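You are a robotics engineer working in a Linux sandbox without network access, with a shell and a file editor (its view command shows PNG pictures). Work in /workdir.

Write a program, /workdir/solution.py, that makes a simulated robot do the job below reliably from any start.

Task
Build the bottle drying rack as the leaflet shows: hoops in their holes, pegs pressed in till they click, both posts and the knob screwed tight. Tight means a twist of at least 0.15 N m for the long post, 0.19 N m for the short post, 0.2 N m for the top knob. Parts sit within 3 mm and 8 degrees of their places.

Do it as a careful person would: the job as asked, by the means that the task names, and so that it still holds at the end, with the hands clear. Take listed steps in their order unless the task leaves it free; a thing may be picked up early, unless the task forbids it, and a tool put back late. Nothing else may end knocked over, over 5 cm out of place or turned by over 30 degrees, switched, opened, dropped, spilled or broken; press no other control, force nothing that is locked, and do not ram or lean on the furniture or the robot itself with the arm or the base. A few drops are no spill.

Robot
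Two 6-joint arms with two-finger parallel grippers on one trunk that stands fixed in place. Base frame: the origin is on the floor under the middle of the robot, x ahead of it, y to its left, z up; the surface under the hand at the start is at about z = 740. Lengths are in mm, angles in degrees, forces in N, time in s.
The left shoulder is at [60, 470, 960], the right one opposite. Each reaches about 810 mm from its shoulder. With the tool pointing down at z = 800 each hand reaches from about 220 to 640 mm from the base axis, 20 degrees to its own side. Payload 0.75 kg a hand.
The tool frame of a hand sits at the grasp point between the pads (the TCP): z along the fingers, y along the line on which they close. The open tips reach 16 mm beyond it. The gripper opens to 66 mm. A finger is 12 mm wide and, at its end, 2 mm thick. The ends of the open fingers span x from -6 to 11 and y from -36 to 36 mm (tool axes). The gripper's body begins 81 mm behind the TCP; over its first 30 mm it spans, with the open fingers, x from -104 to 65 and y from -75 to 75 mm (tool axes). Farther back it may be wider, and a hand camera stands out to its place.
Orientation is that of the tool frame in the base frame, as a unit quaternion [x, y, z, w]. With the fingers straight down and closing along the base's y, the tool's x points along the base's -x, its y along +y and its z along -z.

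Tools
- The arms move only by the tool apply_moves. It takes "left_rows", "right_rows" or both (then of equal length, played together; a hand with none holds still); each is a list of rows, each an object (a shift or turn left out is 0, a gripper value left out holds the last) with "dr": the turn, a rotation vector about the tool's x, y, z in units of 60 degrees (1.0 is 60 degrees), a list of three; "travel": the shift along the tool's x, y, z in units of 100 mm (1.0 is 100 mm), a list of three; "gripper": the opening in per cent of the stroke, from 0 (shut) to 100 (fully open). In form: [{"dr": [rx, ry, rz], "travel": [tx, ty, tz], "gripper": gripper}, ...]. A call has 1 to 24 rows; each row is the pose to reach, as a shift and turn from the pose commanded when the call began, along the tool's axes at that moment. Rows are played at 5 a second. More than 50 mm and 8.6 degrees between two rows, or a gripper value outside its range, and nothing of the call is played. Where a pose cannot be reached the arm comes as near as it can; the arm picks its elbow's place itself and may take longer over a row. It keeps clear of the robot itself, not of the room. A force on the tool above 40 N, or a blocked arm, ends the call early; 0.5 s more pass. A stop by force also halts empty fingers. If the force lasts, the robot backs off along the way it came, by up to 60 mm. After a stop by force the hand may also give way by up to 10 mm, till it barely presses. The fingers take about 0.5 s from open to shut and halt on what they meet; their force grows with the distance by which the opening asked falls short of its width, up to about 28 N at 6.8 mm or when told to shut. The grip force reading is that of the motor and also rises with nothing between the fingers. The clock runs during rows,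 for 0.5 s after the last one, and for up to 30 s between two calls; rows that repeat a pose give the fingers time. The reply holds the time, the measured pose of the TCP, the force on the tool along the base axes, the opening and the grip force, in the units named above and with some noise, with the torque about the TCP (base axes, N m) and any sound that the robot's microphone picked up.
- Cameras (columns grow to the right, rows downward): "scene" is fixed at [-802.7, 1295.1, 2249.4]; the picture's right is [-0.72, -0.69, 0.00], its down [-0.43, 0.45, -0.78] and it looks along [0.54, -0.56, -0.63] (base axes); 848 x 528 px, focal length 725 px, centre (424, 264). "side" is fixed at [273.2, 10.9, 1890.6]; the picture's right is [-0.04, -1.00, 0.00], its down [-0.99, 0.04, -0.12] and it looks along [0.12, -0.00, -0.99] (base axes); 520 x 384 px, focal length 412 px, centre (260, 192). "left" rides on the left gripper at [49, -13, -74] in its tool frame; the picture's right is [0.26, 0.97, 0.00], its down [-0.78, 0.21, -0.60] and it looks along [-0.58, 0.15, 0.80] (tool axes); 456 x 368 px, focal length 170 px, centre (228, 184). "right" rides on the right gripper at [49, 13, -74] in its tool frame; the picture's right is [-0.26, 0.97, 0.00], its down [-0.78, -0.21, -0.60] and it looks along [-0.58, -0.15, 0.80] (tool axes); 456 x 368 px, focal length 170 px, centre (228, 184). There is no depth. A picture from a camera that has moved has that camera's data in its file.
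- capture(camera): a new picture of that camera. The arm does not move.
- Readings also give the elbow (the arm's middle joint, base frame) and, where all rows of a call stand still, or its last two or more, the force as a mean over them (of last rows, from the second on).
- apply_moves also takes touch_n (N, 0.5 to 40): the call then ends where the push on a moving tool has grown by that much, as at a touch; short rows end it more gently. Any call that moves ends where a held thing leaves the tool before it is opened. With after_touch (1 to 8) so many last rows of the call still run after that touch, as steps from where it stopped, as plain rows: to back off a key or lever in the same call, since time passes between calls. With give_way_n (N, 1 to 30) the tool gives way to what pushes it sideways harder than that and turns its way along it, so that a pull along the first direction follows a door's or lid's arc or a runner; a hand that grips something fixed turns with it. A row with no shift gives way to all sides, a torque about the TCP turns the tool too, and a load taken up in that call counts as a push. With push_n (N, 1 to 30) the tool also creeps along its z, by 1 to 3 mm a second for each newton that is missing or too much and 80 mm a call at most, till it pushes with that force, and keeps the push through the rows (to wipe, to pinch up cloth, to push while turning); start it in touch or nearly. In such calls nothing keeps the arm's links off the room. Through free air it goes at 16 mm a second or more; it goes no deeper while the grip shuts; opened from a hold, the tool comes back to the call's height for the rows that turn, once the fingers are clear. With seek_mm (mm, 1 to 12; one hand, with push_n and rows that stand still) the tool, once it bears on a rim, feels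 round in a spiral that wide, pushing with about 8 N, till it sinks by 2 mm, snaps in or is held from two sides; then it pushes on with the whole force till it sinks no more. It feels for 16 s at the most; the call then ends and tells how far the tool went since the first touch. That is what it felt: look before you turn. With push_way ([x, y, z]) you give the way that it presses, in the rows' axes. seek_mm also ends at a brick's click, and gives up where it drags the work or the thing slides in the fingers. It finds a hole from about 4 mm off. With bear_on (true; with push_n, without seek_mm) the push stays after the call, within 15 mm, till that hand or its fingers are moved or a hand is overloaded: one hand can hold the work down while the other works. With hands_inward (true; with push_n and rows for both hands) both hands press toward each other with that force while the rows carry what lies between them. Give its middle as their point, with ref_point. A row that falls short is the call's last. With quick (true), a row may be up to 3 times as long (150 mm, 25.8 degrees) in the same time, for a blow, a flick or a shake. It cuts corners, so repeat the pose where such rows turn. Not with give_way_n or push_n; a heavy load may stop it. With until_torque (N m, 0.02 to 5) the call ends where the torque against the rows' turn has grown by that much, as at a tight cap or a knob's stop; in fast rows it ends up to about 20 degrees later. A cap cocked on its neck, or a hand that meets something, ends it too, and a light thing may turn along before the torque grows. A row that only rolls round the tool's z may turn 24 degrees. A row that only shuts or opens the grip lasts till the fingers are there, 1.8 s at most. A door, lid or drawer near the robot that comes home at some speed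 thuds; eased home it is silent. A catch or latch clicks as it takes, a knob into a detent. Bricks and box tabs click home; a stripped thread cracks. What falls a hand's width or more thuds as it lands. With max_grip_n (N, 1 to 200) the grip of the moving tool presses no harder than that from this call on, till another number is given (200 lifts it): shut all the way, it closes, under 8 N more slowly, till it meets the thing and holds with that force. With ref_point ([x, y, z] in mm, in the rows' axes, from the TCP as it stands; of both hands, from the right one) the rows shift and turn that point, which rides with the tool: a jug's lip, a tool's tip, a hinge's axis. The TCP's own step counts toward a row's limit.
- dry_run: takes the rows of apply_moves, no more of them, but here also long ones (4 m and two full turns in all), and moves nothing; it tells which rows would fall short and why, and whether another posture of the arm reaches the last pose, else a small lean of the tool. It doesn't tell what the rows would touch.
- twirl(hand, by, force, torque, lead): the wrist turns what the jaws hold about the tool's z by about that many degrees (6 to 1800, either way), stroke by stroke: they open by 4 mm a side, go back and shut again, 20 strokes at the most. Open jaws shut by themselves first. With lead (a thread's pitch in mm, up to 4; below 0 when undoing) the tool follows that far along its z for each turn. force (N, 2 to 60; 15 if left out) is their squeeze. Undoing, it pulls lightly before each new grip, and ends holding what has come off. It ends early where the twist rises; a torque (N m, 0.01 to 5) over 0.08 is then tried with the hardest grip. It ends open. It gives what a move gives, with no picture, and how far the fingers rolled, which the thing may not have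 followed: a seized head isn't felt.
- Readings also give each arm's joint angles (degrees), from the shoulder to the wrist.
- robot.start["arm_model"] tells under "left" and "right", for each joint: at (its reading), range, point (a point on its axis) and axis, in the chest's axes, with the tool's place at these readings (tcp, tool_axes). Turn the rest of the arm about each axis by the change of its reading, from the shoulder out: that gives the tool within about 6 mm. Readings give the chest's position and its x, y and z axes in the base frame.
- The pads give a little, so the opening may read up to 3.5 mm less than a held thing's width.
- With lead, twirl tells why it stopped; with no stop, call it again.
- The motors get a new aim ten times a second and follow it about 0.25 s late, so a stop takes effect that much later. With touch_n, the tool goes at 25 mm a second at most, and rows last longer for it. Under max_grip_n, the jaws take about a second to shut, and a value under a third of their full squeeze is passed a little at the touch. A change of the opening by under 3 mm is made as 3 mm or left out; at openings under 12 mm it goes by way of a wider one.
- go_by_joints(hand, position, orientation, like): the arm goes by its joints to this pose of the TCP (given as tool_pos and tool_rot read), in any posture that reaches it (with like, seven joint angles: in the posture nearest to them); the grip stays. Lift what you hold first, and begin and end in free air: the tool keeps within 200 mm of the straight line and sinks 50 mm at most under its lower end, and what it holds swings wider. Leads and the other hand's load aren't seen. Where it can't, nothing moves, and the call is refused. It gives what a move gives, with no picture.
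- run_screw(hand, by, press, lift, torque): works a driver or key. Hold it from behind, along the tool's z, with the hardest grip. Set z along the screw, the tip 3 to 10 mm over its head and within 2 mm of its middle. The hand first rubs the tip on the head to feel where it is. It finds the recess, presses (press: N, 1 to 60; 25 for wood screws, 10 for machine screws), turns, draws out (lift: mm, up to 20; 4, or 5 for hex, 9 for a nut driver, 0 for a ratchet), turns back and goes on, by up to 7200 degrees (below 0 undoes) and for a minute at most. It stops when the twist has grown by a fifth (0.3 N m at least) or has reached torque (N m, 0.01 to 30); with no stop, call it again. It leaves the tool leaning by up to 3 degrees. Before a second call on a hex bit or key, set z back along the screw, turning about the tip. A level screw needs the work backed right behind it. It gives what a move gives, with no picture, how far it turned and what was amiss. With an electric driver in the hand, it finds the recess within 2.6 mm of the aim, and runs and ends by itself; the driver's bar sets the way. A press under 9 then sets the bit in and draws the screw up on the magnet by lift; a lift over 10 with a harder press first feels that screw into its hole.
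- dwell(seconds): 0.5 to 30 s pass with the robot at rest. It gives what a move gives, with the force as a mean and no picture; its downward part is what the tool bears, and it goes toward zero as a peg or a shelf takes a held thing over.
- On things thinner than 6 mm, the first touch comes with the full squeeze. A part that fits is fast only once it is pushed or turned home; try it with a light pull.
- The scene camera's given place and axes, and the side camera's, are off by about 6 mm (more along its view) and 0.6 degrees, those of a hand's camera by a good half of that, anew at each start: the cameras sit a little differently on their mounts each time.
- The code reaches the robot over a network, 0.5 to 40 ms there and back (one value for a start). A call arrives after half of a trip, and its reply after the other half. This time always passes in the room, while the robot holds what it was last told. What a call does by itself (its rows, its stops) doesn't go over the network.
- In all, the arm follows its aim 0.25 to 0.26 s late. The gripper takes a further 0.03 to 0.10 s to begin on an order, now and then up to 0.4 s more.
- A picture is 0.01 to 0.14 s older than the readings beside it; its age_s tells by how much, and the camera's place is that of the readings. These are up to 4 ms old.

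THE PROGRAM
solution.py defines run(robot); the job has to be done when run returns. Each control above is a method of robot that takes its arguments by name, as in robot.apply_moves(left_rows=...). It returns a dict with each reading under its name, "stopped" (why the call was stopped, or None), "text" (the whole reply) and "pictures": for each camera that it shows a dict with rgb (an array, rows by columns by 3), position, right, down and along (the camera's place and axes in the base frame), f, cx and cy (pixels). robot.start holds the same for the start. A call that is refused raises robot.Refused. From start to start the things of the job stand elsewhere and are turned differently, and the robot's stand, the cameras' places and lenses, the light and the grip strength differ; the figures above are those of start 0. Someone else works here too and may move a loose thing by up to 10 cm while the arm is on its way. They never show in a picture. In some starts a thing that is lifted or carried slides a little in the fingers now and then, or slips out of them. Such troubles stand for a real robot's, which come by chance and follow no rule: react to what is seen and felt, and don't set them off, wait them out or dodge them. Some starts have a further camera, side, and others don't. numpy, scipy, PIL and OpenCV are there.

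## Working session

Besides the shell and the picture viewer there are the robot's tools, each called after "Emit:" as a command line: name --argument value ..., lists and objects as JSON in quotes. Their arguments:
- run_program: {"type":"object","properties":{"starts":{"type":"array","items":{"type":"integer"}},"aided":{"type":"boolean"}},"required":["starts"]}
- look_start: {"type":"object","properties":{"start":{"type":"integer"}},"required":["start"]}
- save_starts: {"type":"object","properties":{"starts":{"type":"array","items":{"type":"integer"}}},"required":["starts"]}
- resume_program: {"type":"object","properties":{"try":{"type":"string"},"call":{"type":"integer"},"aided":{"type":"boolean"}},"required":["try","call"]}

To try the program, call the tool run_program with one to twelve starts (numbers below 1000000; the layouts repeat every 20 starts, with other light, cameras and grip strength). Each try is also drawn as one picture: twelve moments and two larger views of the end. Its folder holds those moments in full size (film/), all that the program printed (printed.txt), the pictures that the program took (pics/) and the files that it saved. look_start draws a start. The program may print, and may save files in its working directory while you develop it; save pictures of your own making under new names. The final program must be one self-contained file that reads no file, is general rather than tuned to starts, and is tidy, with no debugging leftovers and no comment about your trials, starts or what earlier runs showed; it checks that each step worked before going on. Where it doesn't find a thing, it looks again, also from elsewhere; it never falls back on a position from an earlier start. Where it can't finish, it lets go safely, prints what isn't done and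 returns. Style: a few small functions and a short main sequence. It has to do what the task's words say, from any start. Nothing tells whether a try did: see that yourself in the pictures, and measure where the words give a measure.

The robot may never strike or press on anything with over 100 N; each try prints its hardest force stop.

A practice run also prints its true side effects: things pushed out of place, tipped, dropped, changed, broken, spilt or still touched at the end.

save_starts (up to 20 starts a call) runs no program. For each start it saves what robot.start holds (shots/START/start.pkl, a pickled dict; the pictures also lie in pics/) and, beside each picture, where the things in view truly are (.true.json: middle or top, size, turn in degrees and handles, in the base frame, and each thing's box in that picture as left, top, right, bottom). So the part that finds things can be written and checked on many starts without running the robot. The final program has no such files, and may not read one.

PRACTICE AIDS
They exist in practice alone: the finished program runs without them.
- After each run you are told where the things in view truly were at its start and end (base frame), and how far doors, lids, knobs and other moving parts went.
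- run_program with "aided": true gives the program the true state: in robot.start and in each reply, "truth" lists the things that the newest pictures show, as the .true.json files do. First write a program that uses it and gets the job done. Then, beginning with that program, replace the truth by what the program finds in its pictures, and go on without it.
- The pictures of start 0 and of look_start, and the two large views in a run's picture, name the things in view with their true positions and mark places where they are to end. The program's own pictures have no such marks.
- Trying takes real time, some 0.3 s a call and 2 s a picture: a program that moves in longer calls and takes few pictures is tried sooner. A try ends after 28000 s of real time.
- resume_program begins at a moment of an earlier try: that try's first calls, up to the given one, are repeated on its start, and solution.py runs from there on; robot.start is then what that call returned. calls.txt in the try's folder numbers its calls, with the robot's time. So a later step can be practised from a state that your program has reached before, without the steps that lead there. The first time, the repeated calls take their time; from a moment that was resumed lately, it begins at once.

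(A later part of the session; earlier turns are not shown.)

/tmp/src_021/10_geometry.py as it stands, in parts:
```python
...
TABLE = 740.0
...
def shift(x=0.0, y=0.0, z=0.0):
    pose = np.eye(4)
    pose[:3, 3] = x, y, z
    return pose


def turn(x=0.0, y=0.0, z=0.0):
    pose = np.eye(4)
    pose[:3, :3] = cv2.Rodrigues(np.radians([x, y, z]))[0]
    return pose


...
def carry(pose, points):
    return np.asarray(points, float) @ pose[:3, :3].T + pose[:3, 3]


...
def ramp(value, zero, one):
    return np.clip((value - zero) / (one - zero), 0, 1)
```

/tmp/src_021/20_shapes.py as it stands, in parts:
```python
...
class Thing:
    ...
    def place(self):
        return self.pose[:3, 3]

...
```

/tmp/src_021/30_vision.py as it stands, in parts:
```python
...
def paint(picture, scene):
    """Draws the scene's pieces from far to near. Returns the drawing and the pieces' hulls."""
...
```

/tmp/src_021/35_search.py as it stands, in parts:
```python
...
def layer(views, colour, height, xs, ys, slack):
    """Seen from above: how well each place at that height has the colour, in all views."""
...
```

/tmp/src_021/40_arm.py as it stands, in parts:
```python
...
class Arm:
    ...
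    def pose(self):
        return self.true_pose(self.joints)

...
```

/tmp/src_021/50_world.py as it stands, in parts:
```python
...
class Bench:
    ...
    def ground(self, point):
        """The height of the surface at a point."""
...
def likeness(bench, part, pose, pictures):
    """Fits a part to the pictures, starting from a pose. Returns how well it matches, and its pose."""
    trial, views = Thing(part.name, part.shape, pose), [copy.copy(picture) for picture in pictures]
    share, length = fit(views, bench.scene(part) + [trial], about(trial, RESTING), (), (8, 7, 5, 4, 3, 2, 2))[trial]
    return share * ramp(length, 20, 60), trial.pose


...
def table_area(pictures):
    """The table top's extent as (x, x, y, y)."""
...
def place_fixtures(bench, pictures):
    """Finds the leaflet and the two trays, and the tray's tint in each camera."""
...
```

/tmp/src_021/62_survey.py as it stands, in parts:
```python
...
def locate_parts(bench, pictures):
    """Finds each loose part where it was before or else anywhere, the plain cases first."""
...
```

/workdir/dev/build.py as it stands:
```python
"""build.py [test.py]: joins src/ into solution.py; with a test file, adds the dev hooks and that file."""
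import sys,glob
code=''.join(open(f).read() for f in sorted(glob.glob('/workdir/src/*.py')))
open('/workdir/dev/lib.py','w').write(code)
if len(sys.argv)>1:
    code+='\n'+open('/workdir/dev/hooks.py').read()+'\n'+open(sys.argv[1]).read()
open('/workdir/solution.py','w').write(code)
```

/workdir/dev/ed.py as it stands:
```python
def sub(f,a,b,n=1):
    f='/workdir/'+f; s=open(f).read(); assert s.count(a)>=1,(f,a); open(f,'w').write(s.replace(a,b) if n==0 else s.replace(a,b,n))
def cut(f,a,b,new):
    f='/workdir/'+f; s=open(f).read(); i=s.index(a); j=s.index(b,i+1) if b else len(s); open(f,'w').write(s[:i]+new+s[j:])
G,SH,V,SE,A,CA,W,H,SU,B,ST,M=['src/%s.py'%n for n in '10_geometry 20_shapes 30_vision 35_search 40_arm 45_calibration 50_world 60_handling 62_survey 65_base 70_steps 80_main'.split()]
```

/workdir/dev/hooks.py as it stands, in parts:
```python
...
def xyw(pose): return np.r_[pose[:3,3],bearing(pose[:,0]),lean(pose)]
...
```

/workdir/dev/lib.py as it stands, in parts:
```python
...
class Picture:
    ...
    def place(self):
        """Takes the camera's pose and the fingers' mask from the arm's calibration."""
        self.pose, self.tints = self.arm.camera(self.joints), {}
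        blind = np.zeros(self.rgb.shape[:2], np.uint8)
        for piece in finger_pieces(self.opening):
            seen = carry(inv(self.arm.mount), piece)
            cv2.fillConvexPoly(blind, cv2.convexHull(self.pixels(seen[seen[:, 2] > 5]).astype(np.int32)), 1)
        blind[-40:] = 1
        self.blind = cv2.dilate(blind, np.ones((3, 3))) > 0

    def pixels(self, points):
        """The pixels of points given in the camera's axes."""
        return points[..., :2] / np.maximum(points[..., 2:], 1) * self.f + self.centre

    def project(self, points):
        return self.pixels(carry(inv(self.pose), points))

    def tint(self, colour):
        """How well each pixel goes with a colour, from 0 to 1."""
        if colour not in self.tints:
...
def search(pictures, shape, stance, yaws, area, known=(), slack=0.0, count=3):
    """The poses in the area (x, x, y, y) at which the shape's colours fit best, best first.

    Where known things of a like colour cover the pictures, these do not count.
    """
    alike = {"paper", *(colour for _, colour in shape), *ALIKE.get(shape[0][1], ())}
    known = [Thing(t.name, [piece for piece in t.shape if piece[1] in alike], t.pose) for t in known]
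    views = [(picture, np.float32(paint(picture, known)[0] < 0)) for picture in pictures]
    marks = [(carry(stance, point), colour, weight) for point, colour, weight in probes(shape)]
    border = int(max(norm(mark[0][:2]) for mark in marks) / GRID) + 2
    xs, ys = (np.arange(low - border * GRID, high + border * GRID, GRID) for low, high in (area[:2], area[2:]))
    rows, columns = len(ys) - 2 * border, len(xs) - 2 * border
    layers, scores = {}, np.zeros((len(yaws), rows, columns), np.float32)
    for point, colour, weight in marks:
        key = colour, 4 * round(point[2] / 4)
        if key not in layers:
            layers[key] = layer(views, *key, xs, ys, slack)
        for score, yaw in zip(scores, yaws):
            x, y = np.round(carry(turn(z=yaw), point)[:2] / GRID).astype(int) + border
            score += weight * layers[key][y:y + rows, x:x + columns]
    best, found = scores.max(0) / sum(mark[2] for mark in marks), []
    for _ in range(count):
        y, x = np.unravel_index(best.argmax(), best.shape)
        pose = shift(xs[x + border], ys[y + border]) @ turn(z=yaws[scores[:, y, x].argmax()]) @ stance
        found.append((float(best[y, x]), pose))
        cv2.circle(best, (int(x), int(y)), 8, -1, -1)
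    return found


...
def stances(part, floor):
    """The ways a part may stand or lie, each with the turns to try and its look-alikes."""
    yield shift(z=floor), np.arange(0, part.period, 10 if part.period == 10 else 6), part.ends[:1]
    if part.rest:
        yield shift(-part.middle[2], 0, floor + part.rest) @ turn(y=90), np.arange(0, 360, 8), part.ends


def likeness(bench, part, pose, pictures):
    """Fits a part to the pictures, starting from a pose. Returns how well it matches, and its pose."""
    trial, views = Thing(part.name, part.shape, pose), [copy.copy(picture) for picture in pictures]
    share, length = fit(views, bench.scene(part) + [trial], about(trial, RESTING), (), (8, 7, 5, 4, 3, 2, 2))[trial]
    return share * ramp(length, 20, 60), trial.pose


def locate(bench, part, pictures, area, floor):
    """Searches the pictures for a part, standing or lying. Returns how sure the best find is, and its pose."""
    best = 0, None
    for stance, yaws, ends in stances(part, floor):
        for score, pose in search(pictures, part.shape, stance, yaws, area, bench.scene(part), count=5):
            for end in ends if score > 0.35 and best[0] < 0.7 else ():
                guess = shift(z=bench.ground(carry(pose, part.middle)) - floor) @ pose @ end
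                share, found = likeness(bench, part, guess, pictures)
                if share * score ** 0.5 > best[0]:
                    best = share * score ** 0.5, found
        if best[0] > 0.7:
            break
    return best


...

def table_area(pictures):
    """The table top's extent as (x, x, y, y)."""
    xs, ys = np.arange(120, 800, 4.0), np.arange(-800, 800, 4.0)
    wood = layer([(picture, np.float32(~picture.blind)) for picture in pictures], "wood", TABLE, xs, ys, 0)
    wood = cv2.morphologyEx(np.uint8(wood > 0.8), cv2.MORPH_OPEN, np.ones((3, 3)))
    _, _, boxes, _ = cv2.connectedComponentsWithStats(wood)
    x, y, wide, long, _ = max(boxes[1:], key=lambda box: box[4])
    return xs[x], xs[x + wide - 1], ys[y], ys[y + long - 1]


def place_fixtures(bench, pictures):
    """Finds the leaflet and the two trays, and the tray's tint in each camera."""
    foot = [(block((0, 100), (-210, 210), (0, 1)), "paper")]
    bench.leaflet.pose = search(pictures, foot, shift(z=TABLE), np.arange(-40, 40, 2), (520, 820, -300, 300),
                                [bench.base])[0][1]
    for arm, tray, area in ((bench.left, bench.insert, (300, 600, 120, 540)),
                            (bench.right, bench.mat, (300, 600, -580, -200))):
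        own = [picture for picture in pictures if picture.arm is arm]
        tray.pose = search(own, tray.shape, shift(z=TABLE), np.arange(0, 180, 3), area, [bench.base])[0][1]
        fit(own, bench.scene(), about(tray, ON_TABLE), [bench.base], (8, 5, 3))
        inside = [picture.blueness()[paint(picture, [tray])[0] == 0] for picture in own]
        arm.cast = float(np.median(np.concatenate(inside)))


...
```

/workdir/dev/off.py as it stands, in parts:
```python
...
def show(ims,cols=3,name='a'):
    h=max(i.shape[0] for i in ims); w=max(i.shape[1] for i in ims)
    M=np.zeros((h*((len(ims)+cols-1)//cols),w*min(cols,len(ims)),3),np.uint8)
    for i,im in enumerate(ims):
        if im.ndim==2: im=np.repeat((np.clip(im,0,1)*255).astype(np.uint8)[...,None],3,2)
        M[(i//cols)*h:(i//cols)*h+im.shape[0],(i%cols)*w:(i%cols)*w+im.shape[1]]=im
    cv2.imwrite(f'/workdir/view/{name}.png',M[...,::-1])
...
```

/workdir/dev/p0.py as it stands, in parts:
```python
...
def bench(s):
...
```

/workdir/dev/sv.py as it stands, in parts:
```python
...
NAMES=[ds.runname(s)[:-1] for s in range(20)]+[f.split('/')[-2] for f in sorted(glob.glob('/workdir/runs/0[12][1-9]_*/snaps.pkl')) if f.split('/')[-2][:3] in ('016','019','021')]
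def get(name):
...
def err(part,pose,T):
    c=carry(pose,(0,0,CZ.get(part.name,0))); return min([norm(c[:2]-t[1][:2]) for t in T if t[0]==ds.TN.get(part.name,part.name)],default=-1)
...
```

```bash
cd /workdir && cat dev/sv.py dev/v11.py dev/rp.py dev/off.py dev/ed.py dev/st.py dev/p2.py; ls runs | tr '\n' ' '
```

```text
"""all surveys, with calibration, cached: get(name)->(Bench, pictures, truth poses in the bench's gauge)"""
from rp import *
import ds
NAMES=[ds.runname(s)[:-1] for s in range(20)]+[f.split('/')[-2] for f in sorted(glob.glob('/workdir/runs/0[12][1-9]_*/snaps.pkl')) if f.split('/')[-2][:3] in ('016','019','021')]
def get(name):
    f=f'/workdir/dev/cache/sv_{name}.pkl'
    if not os.path.exists(f):
        if name[:3] in('007','013'):
            B,C,P=ds.get(int(name.split('start')[1]))
        else:
            C=calls(name); S=snaps(name); n=int([l for l in open(path(name)+'/log.txt') if 'locate_parts' in l][0].split()[0])
            B,_,_=state(name,min(i for i in S if i>n)); P=[]
            for i,(m,k,r) in enumerate(C[:n+1]):
                if 'left_tool_pos' in r:
                    for a in B.arms: a.read(r)
                if m=='capture': a=B.left if k['camera']=='left' else B.right; P.append(Picture(r['pictures'][a.name],a))
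        st={k:v for k,v in C[0][2].items() if k!='pictures'}
        pickle.dump((st,snap(B),[(p.arm.name,p.data,p.joints,p.opening) for p in P]),open(f,'wb'))
    st,s,ps=pickle.load(open(f,'rb'))
    class R: start=st
    B=Bench(R); B.area=s['area']; P=[]
    for t,p in zip([B.base,B.leaflet,B.mat,B.insert],s['poses']): t.pose=p
    for a in B.arms: a.offsets,a.mount,a.cast=s['arms'][a.name][:3]
    for i,(n,d,j,o) in enumerate(ps):
        a=B.left if n=='left' else B.right; a.joints,a.opening=j,o; P.append(Picture(d,a)); P[-1].n=i
    tb=[t for t in st['truth'] if t['name']=='rack base'][0]; g=B.base.pose@inv(shift(*tb['centre'][:2],740)@turn(z=tb['yaw']))
    return B,P,[(t['name'],carry(g,t['centre']),t['yaw'],t['tilt']) for t in st['truth']]
CZ={'short post':39.5,'long post':59.5}
def err(part,pose,T):
    c=carry(pose,(0,0,CZ.get(part.name,0))); return min([norm(c[:2]-t[1][:2]) for t in T if t[0]==ds.TN.get(part.name,part.name)],default=-1)
if __name__=='__main__':
  for name in NAMES[int(sys.argv[1])::2]:
    B,P,T=get(name); own=[p for p in P if p.arm is B.right]; out=''
    for part in (*B.crowns,B.knob): part.pose=locate(B,part,own,B.half(B.right))
    for part in B.posts:
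        c=[]; floor=TABLE+3
        for stance,yaws,variants in stances(part,floor):
            for score,pose in search(own,part.shape,stance,yaws,B.half(B.right),B.scene(part)):
                for variant in variants if score>.25 else ():
                    guess=shift(z=B.ground(carry(pose,part.middle))-floor)@pose@variant
                    share,found=likeness(B,part,guess,own); c.append((share*score**.5,score,share,err(part,found,T),found))
        f=lambda L:'%.2f %.2f'%max(L,key=lambda o:o[0])[1:3] if L else '---- ----'
        bad=[o for o in c if o[3]>=35]
        out+=' | %s T %s flip %s F %s %s'%(part.name[0],f([o for o in c if o[3]<9]),f([o for o in c if 9<=o[3]<35]),f(bad),xyw(max(bad,key=lambda o:o[0])[4])[[0,1,4]].round().astype(int) if bad else '')
        good=[o for o in c if o[3]<9]; part.pose=max(good,key=lambda o:o[0])[4] if good else None
    print(name.ljust(13),out,flush=True)
from sv import *
ims=[]
for name,pn in (('021_start27','long post'),('021_start32','long post'),('021_start29','short post'),('021_start38','hoop')):
    B,P,T=get(name); part=[p for p in B.parts if p.name==pn][0]; arm=B.arm_for(part); own=[p for p in P if p.arm is arm]
    cs=[t for t in T if t[0]==ds.TN.get(pn,pn)]; print(name,[(t[1],t[2]) for t in cs],'cast %.2f'%arm.cast,B.area,xyw(B.mat.pose),xyw(B.insert.pose))
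    st,yaws,ends=list(stances(part,743))[pn=='short post']
    for s,pose in search(own,part.shape,st,yaws,B.half(arm),B.scene(part),count=6 if 'long' in pn else 3): print('  %.2f'%s,xyw(pose),['%.2f'%likeness(B,part,shift(z=2)@pose@e,own)[0] for e in ends])
    c=cs[0][1]
    for p in [p for p in own if visible(p,c)][-4:]:
        ims+=[crop(p,c,45,2),crop(p,c,45,2,np.repeat(p.tint(part.shape[0][1])[...,None]*255,3,2))]
    ims+=[np.zeros((5,5))]*(-len(ims)%8)
show(ims,8)
"""replays a run with its own code and keeps the state at each capture; state(run, call) gives it in today's lib"""
from off import *
import os,types
def path(run): return glob.glob(f'/workdir/runs/{run}')[0]
_C={}
def calls(run):
    if run not in _C: _C.clear(); _C[run]=pickle.load(open(path(run)+'/log.pkl','rb'))
    return _C[run]
def snap(B):
    T=[B.base,B.leaflet,B.mat,B.insert,*B.parts]
    return dict(poses=[t.pose for t in T],seats=[p.seat for p in B.parts],area=B.area,arms={a.name:(a.offsets,a.mount,a.cast,B.parts.index(a.held) if a.held else None,a.grasp) for a in (B.left,B.right)})
def snaps(run):
    f=path(run)+'/snaps.pkl'
    if not os.path.exists(f):
        C=calls(run); M=types.ModuleType('m'); os.chdir('/tmp'); exec(open(path(run)+'/solution.py').read(),M.__dict__); S={}; box=[]
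        init=M.Bench.__init__
        def keep(s,r): init(s,r); box.append(s)
        M.Bench.__init__=keep; M.Rec.save=lambda s:None
        class R:
            start=C[0][2]; Refused=KeyError; i=0
            def __getattr__(s,n):
                def g(**k):
                    s.i+=1; assert C[s.i][0]==n
                    if n=='capture': S[s.i]=snap(box[0])
                    return C[s.i][2]
                return g
        M.run(R()); pickle.dump(S,open(f,'wb'))
    return pickle.load(open(f,'rb'))
def state(run,i):
    C=calls(run); s=snaps(run)[i]
    class R: start=C[0][2]
    B=Bench(R); B.area=s['area']
    for t,p in zip([B.base,B.leaflet,B.mat,B.insert,*B.parts],s['poses']): t.pose=p
    for p,seat in zip(B.parts,s['seats']):
        if seat is not None: p.seat=seat; p.carrier=p if p in B.hoops else B.base
    for a in B.arms:
        a.offsets,a.mount,a.cast,h,a.grasp=s['arms'][a.name]; a.held=None if h is None else B.parts[h]; a.width=a.held and a.held.width(a.grasp); a.read(next(c[2] for c in C[i::-1] if a.name+'_tool_pos' in c[2]))
    a=B.left if C[i][1]['camera']=='left' else B.right
    p=Picture(C[i][2]['pictures'][a.name],a); p.n=i; p.truth=C[i][2].get('truth')
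    return B,a,p
"""offline helpers"""
import sys,pickle,time,glob; sys.path.insert(0,'/workdir/dev')
from lib import *
import lib
np.set_printoptions(precision=1,suppress=True,linewidth=200)
def load(run):
    C=pickle.load(open(glob.glob(f'/workdir/runs/{run}*/log.pkl')[0] if not run.endswith('.pkl') else run,'rb'))
    class R: start=C[0][2]
    global B; B=lib.B=Bench(R); A={'left':B.left,'right':B.right}; P=[]; truth={}
    for i,(n,k,r) in enumerate(C):
        if 'left_tool_pos' in r:
            for a in A.values(): a.read(r)
        if n=='capture' and k['camera'] in A:
            a=A[k['camera']]; p=Picture(r['pictures'][a.name],a); p.n=i; p.truth=r.get('truth'); P.append(p)
    return C,A,P
def draw(p,scene,k=2,edges=False):
    im=cv2.resize(p.rgb.astype(np.uint8),None,fx=k,fy=k,interpolation=cv2.INTER_CUBIC)
    for (t,c),(pts,pl,nr) in outline(p,scene,set(scene)).items():
        miss,clear=find_edges(p,c,pl,nr,2)
        for q,m,cl in zip(pl,miss,clear):
            cv2.circle(im,tuple(np.round(((q+.5)*k-.5)*16).astype(int)),10,(255,0,255) if cl and abs(m)<1 else (255,0,0),-1,cv2.LINE_AA,4)
    cs,_=cv2.findContours(cv2.resize(p.blind.astype(np.uint8),None,fx=k,fy=k,interpolation=cv2.INTER_NEAREST),cv2.RETR_LIST,cv2.CHAIN_APPROX_NONE)
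    cv2.drawContours(im,cs,-1,(0,255,255),1)
    cv2.putText(im,str(getattr(p,'n','')),(3,14),0,.5,(255,255,0),1)
    return im
def show(ims,cols=3,name='a'):
    h=max(i.shape[0] for i in ims); w=max(i.shape[1] for i in ims)
    M=np.zeros((h*((len(ims)+cols-1)//cols),w*min(cols,len(ims)),3),np.uint8)
    for i,im in enumerate(ims):
        if im.ndim==2: im=np.repeat((np.clip(im,0,1)*255).astype(np.uint8)[...,None],3,2)
        M[(i//cols)*h:(i//cols)*h+im.shape[0],(i%cols)*w:(i%cols)*w+im.shape[1]]=im
    cv2.imwrite(f'/workdir/view/{name}.png',M[...,::-1])
def xyw(pose): return np.r_[pose[:3,3],bearing(pose[:,0]),lean(pose)]
def calibrated(run):
    C,A,P=load(run); base=B.base; views=[]
    for p in P:
        if sum(v.arm is p.arm for v in views)<6 and sight_base(p,base) is not None: views.append(p)
    B.fingers={a:sight_fingers(a,[p for p in views if p.arm is a]) for a in A.values()}
    solve_offsets(views,B.fingers,[base])
    for p in P: p.place()
    return C,A,P,base
def truths(C,name): return [t for t in C[0][2]['truth'] if t['name']==name]
def crop(p,pt,r=40,k=3,im=None):
    u=p.project(np.array(pt,float)); im=p.rgb if im is None else im
    return cv2.resize(cv2.getRectSubPix(im.astype(np.float32),(2*r,2*r),(float(u[0]),float(u[1]))),None,fx=k,fy=k,interpolation=cv2.INTER_CUBIC).clip(0,255).astype(np.uint8)
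def visible(p,pt):
    s=carry(inv(p.pose),pt); u=p.pixels(s)
    return s[2]>30 and (abs(u-p.centre)<p.centre-8).all() and not p.blind[int(u[1]),int(u[0])]
def sub(f,a,b,n=1):
    f='/workdir/'+f; s=open(f).read(); assert s.count(a)>=1,(f,a); open(f,'w').write(s.replace(a,b) if n==0 else s.replace(a,b,n))
def cut(f,a,b,new):
    f='/workdir/'+f; s=open(f).read(); i=s.index(a); j=s.index(b,i+1) if b else len(s); open(f,'w').write(s[:i]+new+s[j:])
G,SH,V,SE,A,CA,W,H,SU,B,ST,M=['src/%s.py'%n for n in '10_geometry 20_shapes 30_vision 35_search 40_arm 45_calibration 50_world 60_handling 62_survey 65_base 70_steps 80_main'.split()]
import sys,re,glob
for f in sorted(glob.glob(f'/workdir/runs/{sys.argv[1]}_*/log.txt'),key=lambda f:int(re.findall(r'start(\d+)',f)[0])):
    out=[]; n=0; name=''; fo=''; last=''; tw=[]; prev=''
    for l in open(f):
        w=l.split()
        if w and w[0]=='Traceback': out.append('CRASH')
        if len(w)<3: continue
        if w[2]=='pecks': name=w[3][0]+(w[4][0] if len(w)>4 and w[3] in('long','short','top') else ''); n=0; fo=''
        if w[2]=='push' and len(w)>3 and w[3]!='->' and name and float(re.findall(r'[-\d.]+',l.split('foot')[1])[2] if 'foot' in l else 0)>(10.5 if name not in 'yb' else 23.5): n+=1
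        if w[2]=='!!' and 'snap' in l: fo='?'
        elif w[2]=='!!' and 'torque' not in l and 'twist' not in l: out.append('{%s %s}'%(w[0],' '.join(w[3:]).replace('stopped in row','').replace('; the commanded pose is now the measured one','')[:70]))
        elif w[2]=='press' and fo=='?': fo='@'+w[4]
        if w[2] in('set_hoop','press_peg','set_crown','start_thread') and w[3]=='->': out.append(f'{name}{n if n!=1 else ""}{fo}'); name=''
        if w[2]=='screw_on' and w[3]!='->': tw=[]
        if w[2]=='stroke': tw.append(w[4])
        if w[2]=='screw_on' and w[3]=='->': out.append('(%d:%s %s)'%(len(tw),','.join(t for t in tw if t[0]!='-'),''.join('%s%.0f'%(a,float(b)) for a,b in re.findall(r"\('([yb])', ([-\d.]+)\)",l))))
        if w[2]=='drag' and w[3]!='->': out.append('D')
        if w[2]=='pinch': out.append('PINCH')
        if w[2]=='SABOTAGE': out.append('<%s>'%' '.join(w[3:]))
        if w[2]=='put_down' and w[3]!='->': out.append('P')
        if w[2]=='TROUBLE': out.append('[%s %s]'%(w[0],' '.join(w[4:])[:60]))
        if w[2] in('END','Traceback'): out.append(w[2])
        if w[0].isdigit(): last=' '.join(w[:2])
    print(re.findall(r'start(\d+)',f)[0].rjust(3),' '.join(out).replace('D D','DD').replace('D D','DD'),'|',last)
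"""dry run of the planner: no robot"""
from top import *
import lib
def fake_pick(b,a,p,g):
    a.held,a.grasp=p,g; OUT.append('%s%.0f%s'%(p.name[0],180-lean(g),'f' if g[1,1]<-.5 or g[0,1]>.5 else '')+('/%d'%g[2,3] if 'green' in p.name else ''))
def fake_put(b,a,pose):
    a.held.pose=pose; a.held=None; OUT.append('>%s'%('up' if lean(pose)<5 else 'LY'))
def fake_drag(b,a,g,m):
    c,u=pulled(flat(b.base.place),flat(b.base.pose[:,0]),flat(carry(g,(3,0,12))),m); b.base.pose=shift(c.real,c.imag,740)@turn(z=np.angle(u,1)); OUT.append('d%s%.0f'%(a.name[0],180-lean(g)))
lib.pick,lib.put_down,lib.drag=fake_pick,fake_put,fake_drag
lib.travel=lambda *a,**k:None
def step(B,parts,seat,tilts,n):
    arrange(B,n); o=str(overreach(B,flat(B.base.place),flat(B.base.pose[:,0])).round().astype(int))
    if o!=getattr(B,'o',0): OUT.append(o); B.o=o
    a,seat=fetch(B,parts,seat(),tilts); p=a.held; a.held=None; p.seat=seat
ims=[]
for s in map(int,sys.argv[1:]):
    B=bench(s); OUT=[]; t0=time.time()
    try:
        for slot in HOOP_SLOTS: step(B,B.hoops,lambda:next_seat(B,HOOP_SLOTS),SLANTS,(1,.25,.25))
        for c in PEG_SLOTS:
            for slot in PEG_SLOTS[c]: step(B,B.pegs[c],lambda:next_seat(B,PEG_SLOTS[c]),SLANTS,(0,1,.7))
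        for p,t in ((B.posts[0],(0,)),(B.crowns[0],SLANTS),(B.posts[1],(0,)),(B.crowns[1],SLANTS),(B.knob,(0,))): step(B,[p],B.tower_seat,t,(0,0,1))
    except Trouble as e: OUT.append('TROUBLE '+str(e))
    print('%2d'%s,' '.join(OUT),'%ds'%(time.time()-t0),flush=True); ims.append(top(B,str(s)))
show(ims,4,'p%s'%sys.argv[1])
002_start17 003_start0 004_start13 004_start4 005_start1 006_start1 007_start0 007_start2 007_start3 007_start4 007_start5 007_start6 007_start7 007_start8 008_start4 009_start4 010_start4 011_start4 012_start4 013_start1 013_start10 013_start11 013_start12 013_start13 013_start14 013_start15 013_start16 013_start17 013_start18 013_start19 013_start9 014_start19 014_start6 015_start0 015_start11 015_start15 015_start16 015_start17 015_start2 015_start3 015_start4 015_start8 015_start9 016_start100 016_start101 016_start103 016_start104 016_start106 016_start108 016_start109 016_start114 016_start116 016_start117 017_start108 018_start108 019_start10 019_start11 019_start12 019_start15 019_start16 019_start17 019_start2 019_start4 019_start5 019_start7 020_start0 021_start23 021_start25 021_start27 021_start28 021_start29 021_start32 021_start33 021_start34 021_start37 021_start38 
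```

View /workdir/start0/pics/000_scene.png

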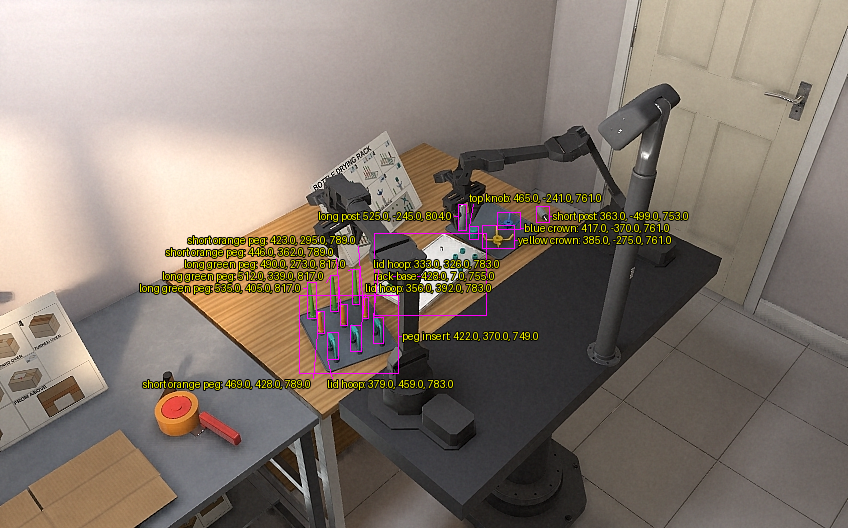

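```bash
cd /workdir && python3 dev/build.py dev/t0.py && cat > dev/w1.py <<'E'
from sv import *
for name in NAMES:
    B,P,T=get(name); 
    c=np.concatenate([carry(t.pose,t.skin) for t in (B.mat,B.insert,B.base)])
    tr=[t for t in B.left.robot.start['truth']]
    print(name.ljust(13),np.round(table_area(P)),'trays: xmin %.0f ymin %.0f ymax %.0f'%(c[:,0].min(),c[:,1].min(),c[:,1].max()),xyw(B.mat.pose)[[0,1,3]],xyw(B.insert.pose)[[0,1,3]],xyw(B.base.pose)[[0,1,3]].round(), 'posts',[t[1][:2].round() for t in T if 'post' in t[0]],flush=True)
E
cd dev && python3 w1.py
```

```text
007_start0    [ 256.  796. -580.  620.] trays: xmin 281 ymin -438 ymax 509 [ 453.  -319.2    0.3] [432.1 369.3  71.4] [440.   8. -84.] posts [array([ 537., -244.]), array([ 375., -498.])]
013_start1    [ 284.  796. -540.  656.] trays: xmin 351 ymin -394 ymax 537 [ 486.7 -274.4   -0.3] [484.5 419.6  94.5] [ 565.   69. -100.] posts [array([ 572., -200.]), array([ 456., -450.])]
007_start2    [ 188.  796. -688.  512.] trays: xmin 260 ymin -541 ymax 391 [ 386.6 -421.9   -0.2] [394.8 281.   89.4] [423. -92. -85.] posts [array([ 469., -347.]), array([ 271., -130.])]
007_start3    [ 240.  796. -684.  520.] trays: xmin 279 ymin -536 ymax 401 [ 437.3 -417.2    0. ] [415.5 280.   96.6] [494. -55.  92.] posts [array([ 523., -342.]), array([ 326., -579.])]
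007_start4    [ 188.  796. -644.  620.] trays: xmin 235 ymin -438 ymax 498 [ 393.2 -319.1    0.3] [364.2 385.5  91.8] [383.  37. -93.] posts [array([ 478., -243.]), array([ 598., -284.])]
007_start5    [ 236.  796. -700.  528.] trays: xmin 272 ymin -534 ymax 400 [ 444.2 -414.1    0.7] [415.6 269.4  77.9] [ 463.  -14. -178.] posts [array([ 527., -337.]), array([ 460., -608.])]
007_start6    [ 240.  796. -640.  560.] trays: xmin 297 ymin -499 ymax 431 [ 435.6 -380.    -0.4] [437.  316.8  92.8] [458. -37. -64.] posts [array([ 520., -305.]), array([ 520., -380.])]
007_start7    [ 244.  796. -688.  512.] trays: xmin 287 ymin -543 ymax 411 [ 440.3 -422.8   -0.6] [423.3 289.8  96.5] [498. -72. -88.] posts [array([ 524., -349.]), array([ 319., -163.])]
007_start8    [ 284.  796. -740.  456.] trays: xmin 331 ymin -598 ymax 328 [ 482.5 -477.6   -0.9] [466.2 208.8  84.4] [ 506. -136.  -90.] posts [array([ 568., -402.]), array([ 705., -386.])]
013_start9    [ 240.  796. -684.  520.] trays: xmin 305 ymin -529 ymax 394 [ 440.3 -408.4    1.2] [436.9 278.8  86.4] [432. -84. -93.] posts [array([ 526., -330.]), array([ 467., -487.])]
013_start10   [ 196.  796. -632.  564.] trays: xmin 242 ymin -490 ymax 474 [ 392.2 -371.4   -0.1] [391.4 336.9  73.7] [435. -32. -93.] posts [array([ 476., -297.]), array([ 640., -254.])]
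013_start11   [ 192.  796. -532.  660.] trays: xmin 237 ymin -389 ymax 520 [ 389.8 -270.1   -0.3] [364.6 410.   89.1] [408.  88. -88.] posts [array([ 474., -195.]), array([563., -27.])]
013_start12   [ 184.  796. -744.  572.] trays: xmin 245 ymin -487 ymax 446 [ 397.2 -367.6    0.5] [378.7 328.8  85.6] [455. -37. -85.] posts [array([ 482., -292.]), array([296., -25.])]
013_start13   [ 184.  796. -648.  560.] trays: xmin 258 ymin -494 ymax 417 [ 386.1 -373.8   -0.7] [396.9 306.8  91. ] [389. -36. -79.] posts [array([ 469., -300.]), array([ 343., -570.])]
013_start14   [ 288.  796. -596.  600.] trays: xmin 352 ymin -449 ymax 490 [ 489.3 -328.4   -0.9] [482.6 376.5  87.7] [511.  13. -95.] posts [array([ 577., -256.]), array([ 711., -196.])]
013_start15   [ 240.  796. -584.  616.] trays: xmin 274 ymin -442 ymax 469 [ 440.6 -322.3    0.4] [419.2 356.8  92.1] [418.  18. -71.] posts [array([ 524., -248.]), array([ 479., -253.])]
013_start16   [ 288.  796. -632.  564.] trays: xmin 320 ymin -487 ymax 451 [ 483.7 -368.5    0.1] [466.7 318.2  76.1] [500. -46. -94.] posts [array([ 570., -292.]), array([ 571., -367.])]
013_start17   [ 188.  796. -696.  508.] trays: xmin 252 ymin -549 ymax 374 [ 382.7 -425.5  177.6] [382.9 264.8  90.2] [456. -77. -82.] posts [array([ 472., -353.]), array([ 347., -346.])]
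013_start18   [ 196.  796. -584.  616.] trays: xmin 261 ymin -424 ymax 474 [ 389.4 -304.3  179.2] [400.1 361.   92. ] [439.  30. -87.] posts [array([ 474., -230.]), array([ 405., -465.])]
013_start19   [ 240.  796. -628.  560.] trays: xmin 286 ymin -488 ymax 437 [ 435.7 -369.4   -0.2] [418.9 321.1  93.7] [464. -32. -71.] posts [array([ 521., -295.]), array([ 521., -370.])]
016_start100  [ 256.  796. -584.  616.] trays: xmin 283 ymin -438 ymax 510 [ 452.6 -319.4   -0. ] [434.5 369.5  71.2] [440.   8. -84.] posts [array([ 536., -245.]), array([ 373., -499.])]
016_start101  [ 288.  796. -536.  660.] trays: xmin 350 ymin -393 ymax 538 [ 487.3 -274.1   -0.3] [484.2 420.2  94.6] [565.  70. -99.] posts [array([ 573., -199.]), array([ 457., -449.])]
016_start103  [ 224.  796. -780.  520.] trays: xmin 278 ymin -536 ymax 402 [ 436.7 -417.5    0.2] [414.9 280.7  96.7] [494. -55.  92.] posts [array([ 523., -342.]), array([ 325., -579.])]
016_start104  [ 192.  796. -584.  620.] trays: xmin 237 ymin -439 ymax 496 [ 391.1 -319.9   -0.2] [365.8 384.2  91.5] [383.  35. -93.] posts [array([ 476., -244.]), array([ 596., -287.])]
016_start106  [ 240.  796. -636.  564.] trays: xmin 296 ymin -497 ymax 433 [ 435.3 -378.1   -0.4] [437.  318.8  92.9] [457. -36. -64.] posts [array([ 520., -303.]), array([ 519., -378.])]
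016_start108  [ 284.  796. -736.  464.] trays: xmin 328 ymin -594 ymax 329 [ 482.4 -473.9   -0.5] [462.8 210.5  84.6] [ 504. -133.  -90.] posts [array([ 568., -399.]), array([ 704., -382.])]
016_start109  [ 240.  796. -680.  520.] trays: xmin 304 ymin -528 ymax 394 [ 438.6 -408.     0.9] [436.8 278.1  86.3] [431. -84. -93.] posts [array([ 519., -332.]), array([ 458., -487.])]
016_start114  [ 292.  796. -596.  604.] trays: xmin 353 ymin -448 ymax 492 [ 490.8 -328.    -0.9] [483.2 378.8  87.8] [513.  15. -95.] posts [array([ 578., -254.]), array([ 712., -194.])]
016_start116  [ 284.  796. -632.  564.] trays: xmin 317 ymin -488 ymax 449 [ 484.2 -369.1    0.3] [463.6 316.4  76.2] [499. -47. -93.] posts [array([ 571., -292.]), array([ 572., -367.])]
016_start117  [ 192.  796. -692.  508.] trays: xmin 252 ymin -546 ymax 373 [ 383.  -423.4   -2.3] [382.6 264.3  90. ] [456. -75. -82.] posts [array([ 472., -352.]), array([ 348., -345.])]
019_start10   [ 196.  796. -636.  564.] trays: xmin 243 ymin -491 ymax 474 [ 392.6 -371.8   -0.1] [392.4 336.9  73.6] [436. -32. -93.] posts [array([ 477., -297.]), array([ 641., -254.])]
019_start11   [ 192.  796. -536.  660.] trays: xmin 239 ymin -389 ymax 521 [ 388.8 -269.7   -0.5] [367.3 410.3  88.8] [408.  88. -89.] posts [array([ 473., -195.]), array([563., -28.])]
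019_start12   [ 184.  796. -744.  572.] trays: xmin 245 ymin -488 ymax 445 [ 397.7 -368.     0.5] [378.  328.5  85.7] [455. -37. -85.] posts [array([ 483., -292.]), array([296., -26.])]
019_start15   [ 240.  796. -584.  616.] trays: xmin 274 ymin -442 ymax 470 [ 440.8 -322.2    0.5] [418.8 357.1  92.1] [418.  19. -71.] posts [array([ 525., -247.]), array([ 480., -252.])]
019_start16   [ 288.  796. -632.  564.] trays: xmin 320 ymin -488 ymax 451 [ 484.8 -369.4    0.2] [466.4 317.4  76.2] [500. -47. -94.] posts [array([ 571., -293.]), array([ 572., -368.])]
019_start17   [ 188.  796. -692.  512.] trays: xmin 254 ymin -547 ymax 375 [ 384.9 -424.2  177.8] [381.7 266.   90.4] [456. -75. -81.] posts [array([ 474., -351.]), array([ 349., -345.])]
019_start2    [ 184.  796. -688.  512.] trays: xmin 259 ymin -540 ymax 391 [ 385.6 -421.2   -0.2] [393.6 281.3  89.4] [422. -91. -85.] posts [array([ 468., -347.]), array([ 270., -129.])]
019_start4    [ 176.  796. -644.  616.] trays: xmin 235 ymin -439 ymax 496 [ 391.7 -320.5    0.1] [364.6 384.3  91.6] [382.  36. -93.] posts [array([ 476., -245.]), array([ 596., -286.])]
019_start5    [ 236.  796. -692.  528.] trays: xmin 272 ymin -534 ymax 399 [ 446.1 -414.1    0.8] [415.6 269.3  78.1] [ 464.  -14. -178.] posts [array([ 530., -337.]), array([ 464., -608.])]
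019_start7    [ 240.  796. -692.  508.] trays: xmin 290 ymin -545 ymax 408 [ 438.1 -424.7  178.9] [426.  288.3  96. ] [498. -75. -88.] posts [array([ 522., -352.]), array([ 319., -165.])]
021_start23   [ 240.  796. -676.  512.] trays: xmin 278 ymin -535 ymax 401 [ 436.8 -416.3    0.1] [414.5 279.9  96.8] [494. -55.  92.] posts [array([ 523., -342.]), array([ 326., -580.])]
021_start25   [ 236.  796. -672.  532.] trays: xmin 271 ymin -533 ymax 401 [ 445.  -412.4    1. ] [415.1 270.9  78.1] [ 463.  -12. -178.] posts [array([ 528., -335.]), array([ 462., -606.])]
021_start27   [ 236.  796. -692.  504.] trays: xmin 291 ymin -547 ymax 405 [ 437.8 -426.2  179. ] [426.5 285.1  96. ] [498. -77. -88.] posts [array([ 522., -354.]), array([ 319., -167.])]
021_start28   [ 256.  796. -800.  460.] trays: xmin 329 ymin -597 ymax 328 [ 481.9 -477.1   -0.7] [463.9 209.1  84.3] [ 504. -135.  -90.] posts [array([ 567., -401.]), array([ 704., -384.])]
021_start29   [ 240.  796. -688.  516.] trays: xmin 305 ymin -529 ymax 395 [ 440.  -408.     1.1] [436.5 279.7  86.5] [433. -84. -93.] posts [array([ 526., -329.]), array([ 466., -486.])]
021_start32   [ 188.  796. -632.  572.] trays: xmin 242 ymin -487 ymax 445 [ 397.7 -367.4    0.7] [375.4 328.1  85.7] [453. -37. -85.] posts [array([ 483., -291.]), array([295., -26.])]
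021_start33   [ 184.  796. -644.  564.] trays: xmin 261 ymin -493 ymax 418 [ 388.2 -373.5   -0.5] [397.  307.4  91.2] [390. -36. -79.] posts [array([ 471., -299.]), array([ 346., -569.])]
021_start34   [ 292.  796. -596.  608.] trays: xmin 352 ymin -449 ymax 492 [ 491.9 -328.8   -0.7] [482.  379.5  87.9] [513.  14. -94.] posts [array([ 579., -255.]), array([ 714., -194.])]
021_start37   [ 188.  796. -728.  512.] trays: xmin 252 ymin -548 ymax 374 [ 383.2 -424.9  177.6] [383.5 265.3  90. ] [456. -76. -82.] posts [array([ 472., -352.]), array([ 348., -346.])]
021_start38   [ 328.  796. -584.  616.] trays: xmin 263 ymin -424 ymax 472 [ 390.8 -304.8   -0.5] [398.2 359.   92.3] [439.  30. -87.] posts [array([ 475., -230.]), array([ 408., -465.])]
```

```bash
cd /workdir/dev && cat > w2.py <<'E'
from sv import *
ims=[]
for name in NAMES:
    B,P,T=get(name)
    xs, ys = np.arange(120, 800, 4.0), np.arange(-800, 800, 4.0)
    wood = layer([(picture, np.float32(~picture.blind)) for picture in P], "wood", TABLE, xs, ys, 0)
    w=wood>.5
    near=xs[np.argmax(w[abs(ys)<450].mean(0)>.25)]
    rows=ys[w[:,(xs>near)&(xs<near+400)].mean(1)>.3]
    print(name.ljust(13),near,rows[0],rows[-1],rows[-1]-rows[0],'mat-200: %.0f'%(B.mat.place[0]-200),np.round(table_area(P)),flush=True)
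    if name in('021_start38','021_start28','016_start103','007_start0','021_start32','019_start12'): ims.append(wood.T[::-1,::-1])
show(ims,2)
E
python3 w2.py
```

```text
007_start0    252.0 -584.0 616.0 1200.0 mat-200: 253 [ 256.  796. -580.  620.]
013_start1    288.0 -800.0 664.0 1464.0 mat-200: 287 [ 284.  796. -540.  656.]
007_start2    120.0 -712.0 516.0 1228.0 mat-200: 187 [ 188.  796. -688.  512.]
007_start3    236.0 -684.0 520.0 1204.0 mat-200: 237 [ 240.  796. -684.  520.]
007_start4    120.0 -788.0 624.0 1412.0 mat-200: 193 [ 188.  796. -644.  620.]
007_start5    120.0 -792.0 524.0 1316.0 mat-200: 244 [ 236.  796. -700.  528.]
007_start6    236.0 -640.0 564.0 1204.0 mat-200: 236 [ 240.  796. -640.  560.]
007_start7    244.0 -688.0 516.0 1204.0 mat-200: 240 [ 244.  796. -688.  512.]
007_start8    288.0 -744.0 752.0 1496.0 mat-200: 283 [ 284.  796. -740.  456.]
013_start9    236.0 -724.0 764.0 1488.0 mat-200: 240 [ 240.  796. -684.  520.]
013_start10   120.0 -636.0 564.0 1200.0 mat-200: 192 [ 196.  796. -632.  564.]
013_start11   192.0 -536.0 660.0 1196.0 mat-200: 190 [ 192.  796. -532.  660.]
013_start12   120.0 -740.0 576.0 1316.0 mat-200: 197 [ 184.  796. -744.  572.]
013_start13   120.0 -768.0 564.0 1332.0 mat-200: 186 [ 184.  796. -648.  560.]
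013_start14   292.0 -592.0 604.0 1196.0 mat-200: 289 [ 288.  796. -596.  600.]
013_start15   120.0 -636.0 616.0 1252.0 mat-200: 241 [ 240.  796. -584.  616.]
013_start16   284.0 -632.0 568.0 1200.0 mat-200: 284 [ 288.  796. -632.  564.]
013_start17   120.0 -716.0 512.0 1228.0 mat-200: 183 [ 188.  796. -696.  508.]
013_start18   120.0 -584.0 620.0 1204.0 mat-200: 189 [ 196.  796. -584.  616.]
013_start19   236.0 -632.0 564.0 1196.0 mat-200: 236 [ 240.  796. -628.  560.]
016_start100  252.0 -584.0 616.0 1200.0 mat-200: 253 [ 256.  796. -584.  616.]
016_start101  288.0 -708.0 668.0 1376.0 mat-200: 287 [ 288.  796. -536.  660.]
016_start103  120.0 -800.0 524.0 1324.0 mat-200: 237 [ 224.  796. -780.  520.]
016_start104  144.0 -584.0 620.0 1204.0 mat-200: 191 [ 192.  796. -584.  620.]
016_start106  240.0 -636.0 564.0 1200.0 mat-200: 235 [ 240.  796. -636.  564.]
016_start108  288.0 -740.0 744.0 1484.0 mat-200: 282 [ 284.  796. -736.  464.]
016_start109  120.0 -688.0 520.0 1208.0 mat-200: 239 [ 240.  796. -680.  520.]
016_start114  296.0 -596.0 608.0 1204.0 mat-200: 291 [ 292.  796. -596.  604.]
016_start116  284.0 -632.0 568.0 1200.0 mat-200: 284 [ 284.  796. -632.  564.]
016_start117  120.0 -688.0 512.0 1200.0 mat-200: 183 [ 192.  796. -692.  508.]
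019_start10   120.0 -640.0 564.0 1204.0 mat-200: 193 [ 196.  796. -636.  564.]
019_start11   192.0 -536.0 660.0 1196.0 mat-200: 189 [ 192.  796. -536.  660.]
019_start12   120.0 -740.0 568.0 1308.0 mat-200: 198 [ 184.  796. -744.  572.]
019_start15   120.0 -588.0 620.0 1208.0 mat-200: 241 [ 240.  796. -584.  616.]
019_start16   284.0 -632.0 568.0 1200.0 mat-200: 285 [ 288.  796. -632.  564.]
019_start17   120.0 -720.0 512.0 1232.0 mat-200: 185 [ 188.  796. -692.  512.]
019_start2    120.0 -760.0 516.0 1276.0 mat-200: 186 [ 184.  796. -688.  512.]
019_start4    120.0 -776.0 620.0 1396.0 mat-200: 192 [ 176.  796. -644.  616.]
019_start5    124.0 -688.0 524.0 1212.0 mat-200: 246 [ 236.  796. -692.  528.]
019_start7    244.0 -688.0 512.0 1200.0 mat-200: 238 [ 240.  796. -692.  508.]
021_start23   240.0 -680.0 788.0 1468.0 mat-200: 237 [ 240.  796. -676.  512.]
021_start25   236.0 -676.0 532.0 1208.0 mat-200: 245 [ 236.  796. -672.  532.]
021_start27   244.0 -692.0 508.0 1200.0 mat-200: 238 [ 236.  796. -692.  504.]
021_start28   196.0 -800.0 460.0 1260.0 mat-200: 282 [ 256.  796. -800.  460.]
021_start29   124.0 -800.0 516.0 1316.0 mat-200: 240 [ 240.  796. -688.  516.]
021_start32   120.0 -640.0 568.0 1208.0 mat-200: 198 [ 188.  796. -632.  572.]
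021_start33   124.0 -740.0 564.0 1304.0 mat-200: 188 [ 184.  796. -644.  564.]
021_start34   296.0 -596.0 612.0 1208.0 mat-200: 292 [ 292.  796. -596.  608.]
021_start37   120.0 -800.0 516.0 1316.0 mat-200: 183 [ 188.  796. -728.  512.]
021_start38   120.0 -584.0 616.0 1200.0 mat-200: 191 [ 328.  796. -584.  616.]
```

View /workdir/view/a.png

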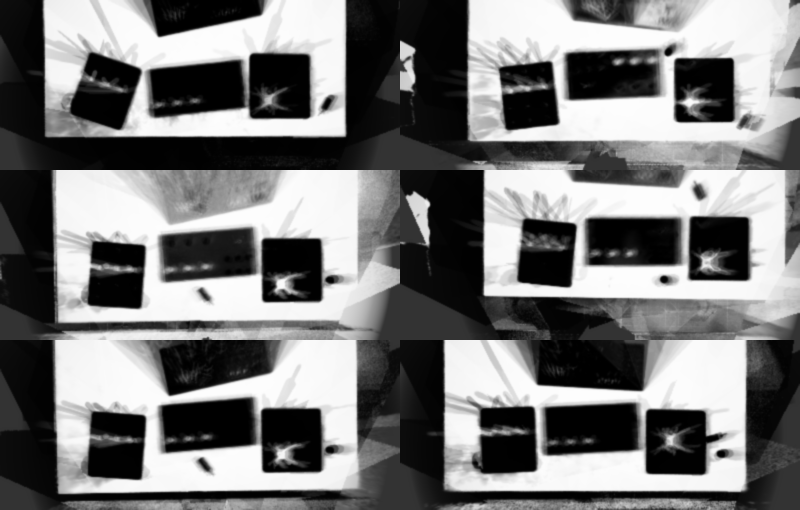

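```bash
cd /workdir/dev && cat > e.py <<'E'
from ed import *
cut(W,'def table_area','def place_fixtures','''def table_area(pictures):
    """The table top's extent as (x, x, y, y), from where the colour of wood sets in most sharply."""
    xs, ys = np.arange(140, 780, 4.0), np.arange(-820, 820, 4.0)
    wood = layer([(picture, np.float32(~picture.blind)) for picture in pictures], "wood", TABLE, xs, ys, 0) ** 4
    ahead = np.convolve(wood[abs(ys) < 450].mean(0), [1, 1, 0, -1, -1], "same")
    across = np.convolve(wood[:, xs > 300].mean(1), [1, 1, 0, -1, -1], "same")
    return (xs[np.argmax(ahead * (xs > 150) * (xs < 360))], xs[-1],
            ys[np.argmax(across * (abs(ys + 630) < 170))], ys[np.argmin(across * (abs(ys - 600) < 200))])


''')
E
python3 e.py; cd ..; python3 dev/build.py dev/t0.py; cd dev; cat > w2.py <<'E'
from sv import *
for name in NAMES:
    B,P,T=get(name); a=table_area(P)
    print(name.split('start')[1],'%.0f'%(a[0]-B.mat.place[0]+200),'%.0f'%(a[2]-B.mat.place[1]+265),'%.0f'%(a[3]-a[2]),end=' | ',flush=True)
E
python3 w2.py
```

```text
0 3 4 1196 | 1 5 -1 1200 | 2 1 3 1196 | 3 3 2 1200 | 4 -1 0 1204 | 5 -4 -1 1208 | 6 4 9 1196 | 7 8 4 1196 | 8 9 3 1196 | 9 -0 -7 1200 | 10 -0 4 1196 | 11 2 3 1192 | 12 -1 1 1200 | 13 6 -5 1204 | 14 7 1 1196 | 15 -1 7 1196 | 16 4 1 1200 | 17 17 -2 1200 | 18 7 -15 1200 | 19 4 6 1188 | 100 3 0 1200 | 101 5 3 1200 | 103 -1 3 1200 | 104 1 1 1204 | 106 5 7 1200 | 108 6 3 1200 | 109 1 -7 1200 | 114 9 1 1196 | 116 -0 2 1200 | 117 17 0 1196 | 10 3 5 1196 | 11 3 3 1192 | 12 -2 1 1204 | 15 -1 7 1196 | 16 3 2 1196 | 17 15 -3 1204 | 2 2 2 1196 | 4 0 1 1204 | 5 -6 3 1204 | 7 10 2 1200 | 23 3 5 1192 | 25 -5 5 1200 | 27 10 -1 1200 | 28 6 2 1200 | 29 0 -7 1196 | 32 -2 4 1200 | 33 4 -2 1204 | 34 8 2 1204 | 37 17 -2 1200 | 38 5 -14 1200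 | 
```

```bash
cd /workdir/dev && cat > e.py <<'E'
from ed import *
sub(V,'''        self.blind = cv2.dilate(blind, np.ones((3, 3))) > 0
''','''        self.blind = cv2.dilate(blind, np.ones((3, 3))) > 0
        self.room = np.zeros_like(self.blind)

    def mask_room(self, area):
        """Marks the pixels that look past the table top (x, x, y, y)."""
        rows, columns = np.indices(self.blind.shape)
        rays = np.dstack([columns - self.centre[0], rows - self.centre[1], np.full(rows.shape, self.f)])
        rays = rays @ self.pose[:3, :3].T
        spots = self.pose[:2, 3] + rays[..., :2] * (self.pose[2, 3] - TABLE) / np.maximum(-rays[..., 2:], 1)
        self.room = ((spots < np.add(area[::2], 6)) | (spots > np.add(area[1::2], (200, -6)))).any(2)
''')
sub(SE,'np.float32(paint(picture, known)[0] < 0))','np.float32((paint(picture, known)[0] < 0) & ~picture.room))')
sub(SU,'''    place_fixtures(bench, pictures)
''','''    place_fixtures(bench, pictures)
    for picture in pictures:
        picture.mask_room(bench.area)
''')
sub(W,'''    return share * ramp(length, 20, 60), trial.pose
''','''    return share * ramp(length, 20, 60), trial.pose
''')
sub(W,'''        yield shift(-part.middle[2], 0, floor + part.rest) @ turn(y=90), np.arange(0, 360, 8), part.ends
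''','''        likes = [shift(z=along) @ end for along in (0, 9, -9) for end in part.ends]
        yield shift(-part.middle[2], 0, floor + part.rest) @ turn(y=90), np.arange(0, 360, 8), likes
''')
sub(W,'''            for end in ends if score > 0.35 and best[0] < 0.7 else ():
                guess = shift(z=bench.ground(carry(pose, part.middle)) - floor) @ pose @ end
                share, found = likeness(bench, part, guess, pictures)
                if share * score ** 0.5 > best[0]:
                    best = share * score ** 0.5, found
''','''            for end in ends if score > 0.35 and best[0] < 0.7 else ():
                guess = shift(z=bench.ground(carry(pose, part.middle)) - floor) @ pose @ end
                share, found = likeness(bench, part, guess, pictures)
                if share * score ** 0.5 > best[0]:
                    best = share * score ** 0.5, found
''')
E
python3 e.py; cd ..; python3 dev/build.py dev/t0.py; cd dev; cat > w3.py <<'E'
from sv import *
_h=lib.hunt
def h(b,p,P):
    r=_h(b,p,P); p.sure=r[0]; return r
lib.hunt=h
for name in NAMES[int(sys.argv[1])::2] if len(sys.argv)==2 else sys.argv[2:]:
    B,P,T=get(name); B.area=table_area(P); t0=time.process_time(); locate_parts(B,P)
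    print(name.ljust(13),' '.join('%s%02.0f%s'%(p.name[0],100*p.sure,'' if p.pose is not None and err(p,p.pose,T)<5 else '!!%s'%(None if p.pose is None else round(err(p,p.pose,T)))) for p in B.parts),'%.0fs'%(time.process_time()-t0),flush=True)
E
export OMP_NUM_THREADS=1; (python3 w3.py 0 > /tmp/a0 &  python3 w3.py 1 > /tmp/a1; wait); cat /tmp/a0 /tmp/a1
```

```text
Still running in the background as job /tmp/bash_jobs.1000/0405129c1ed0 (pid 7412).
```

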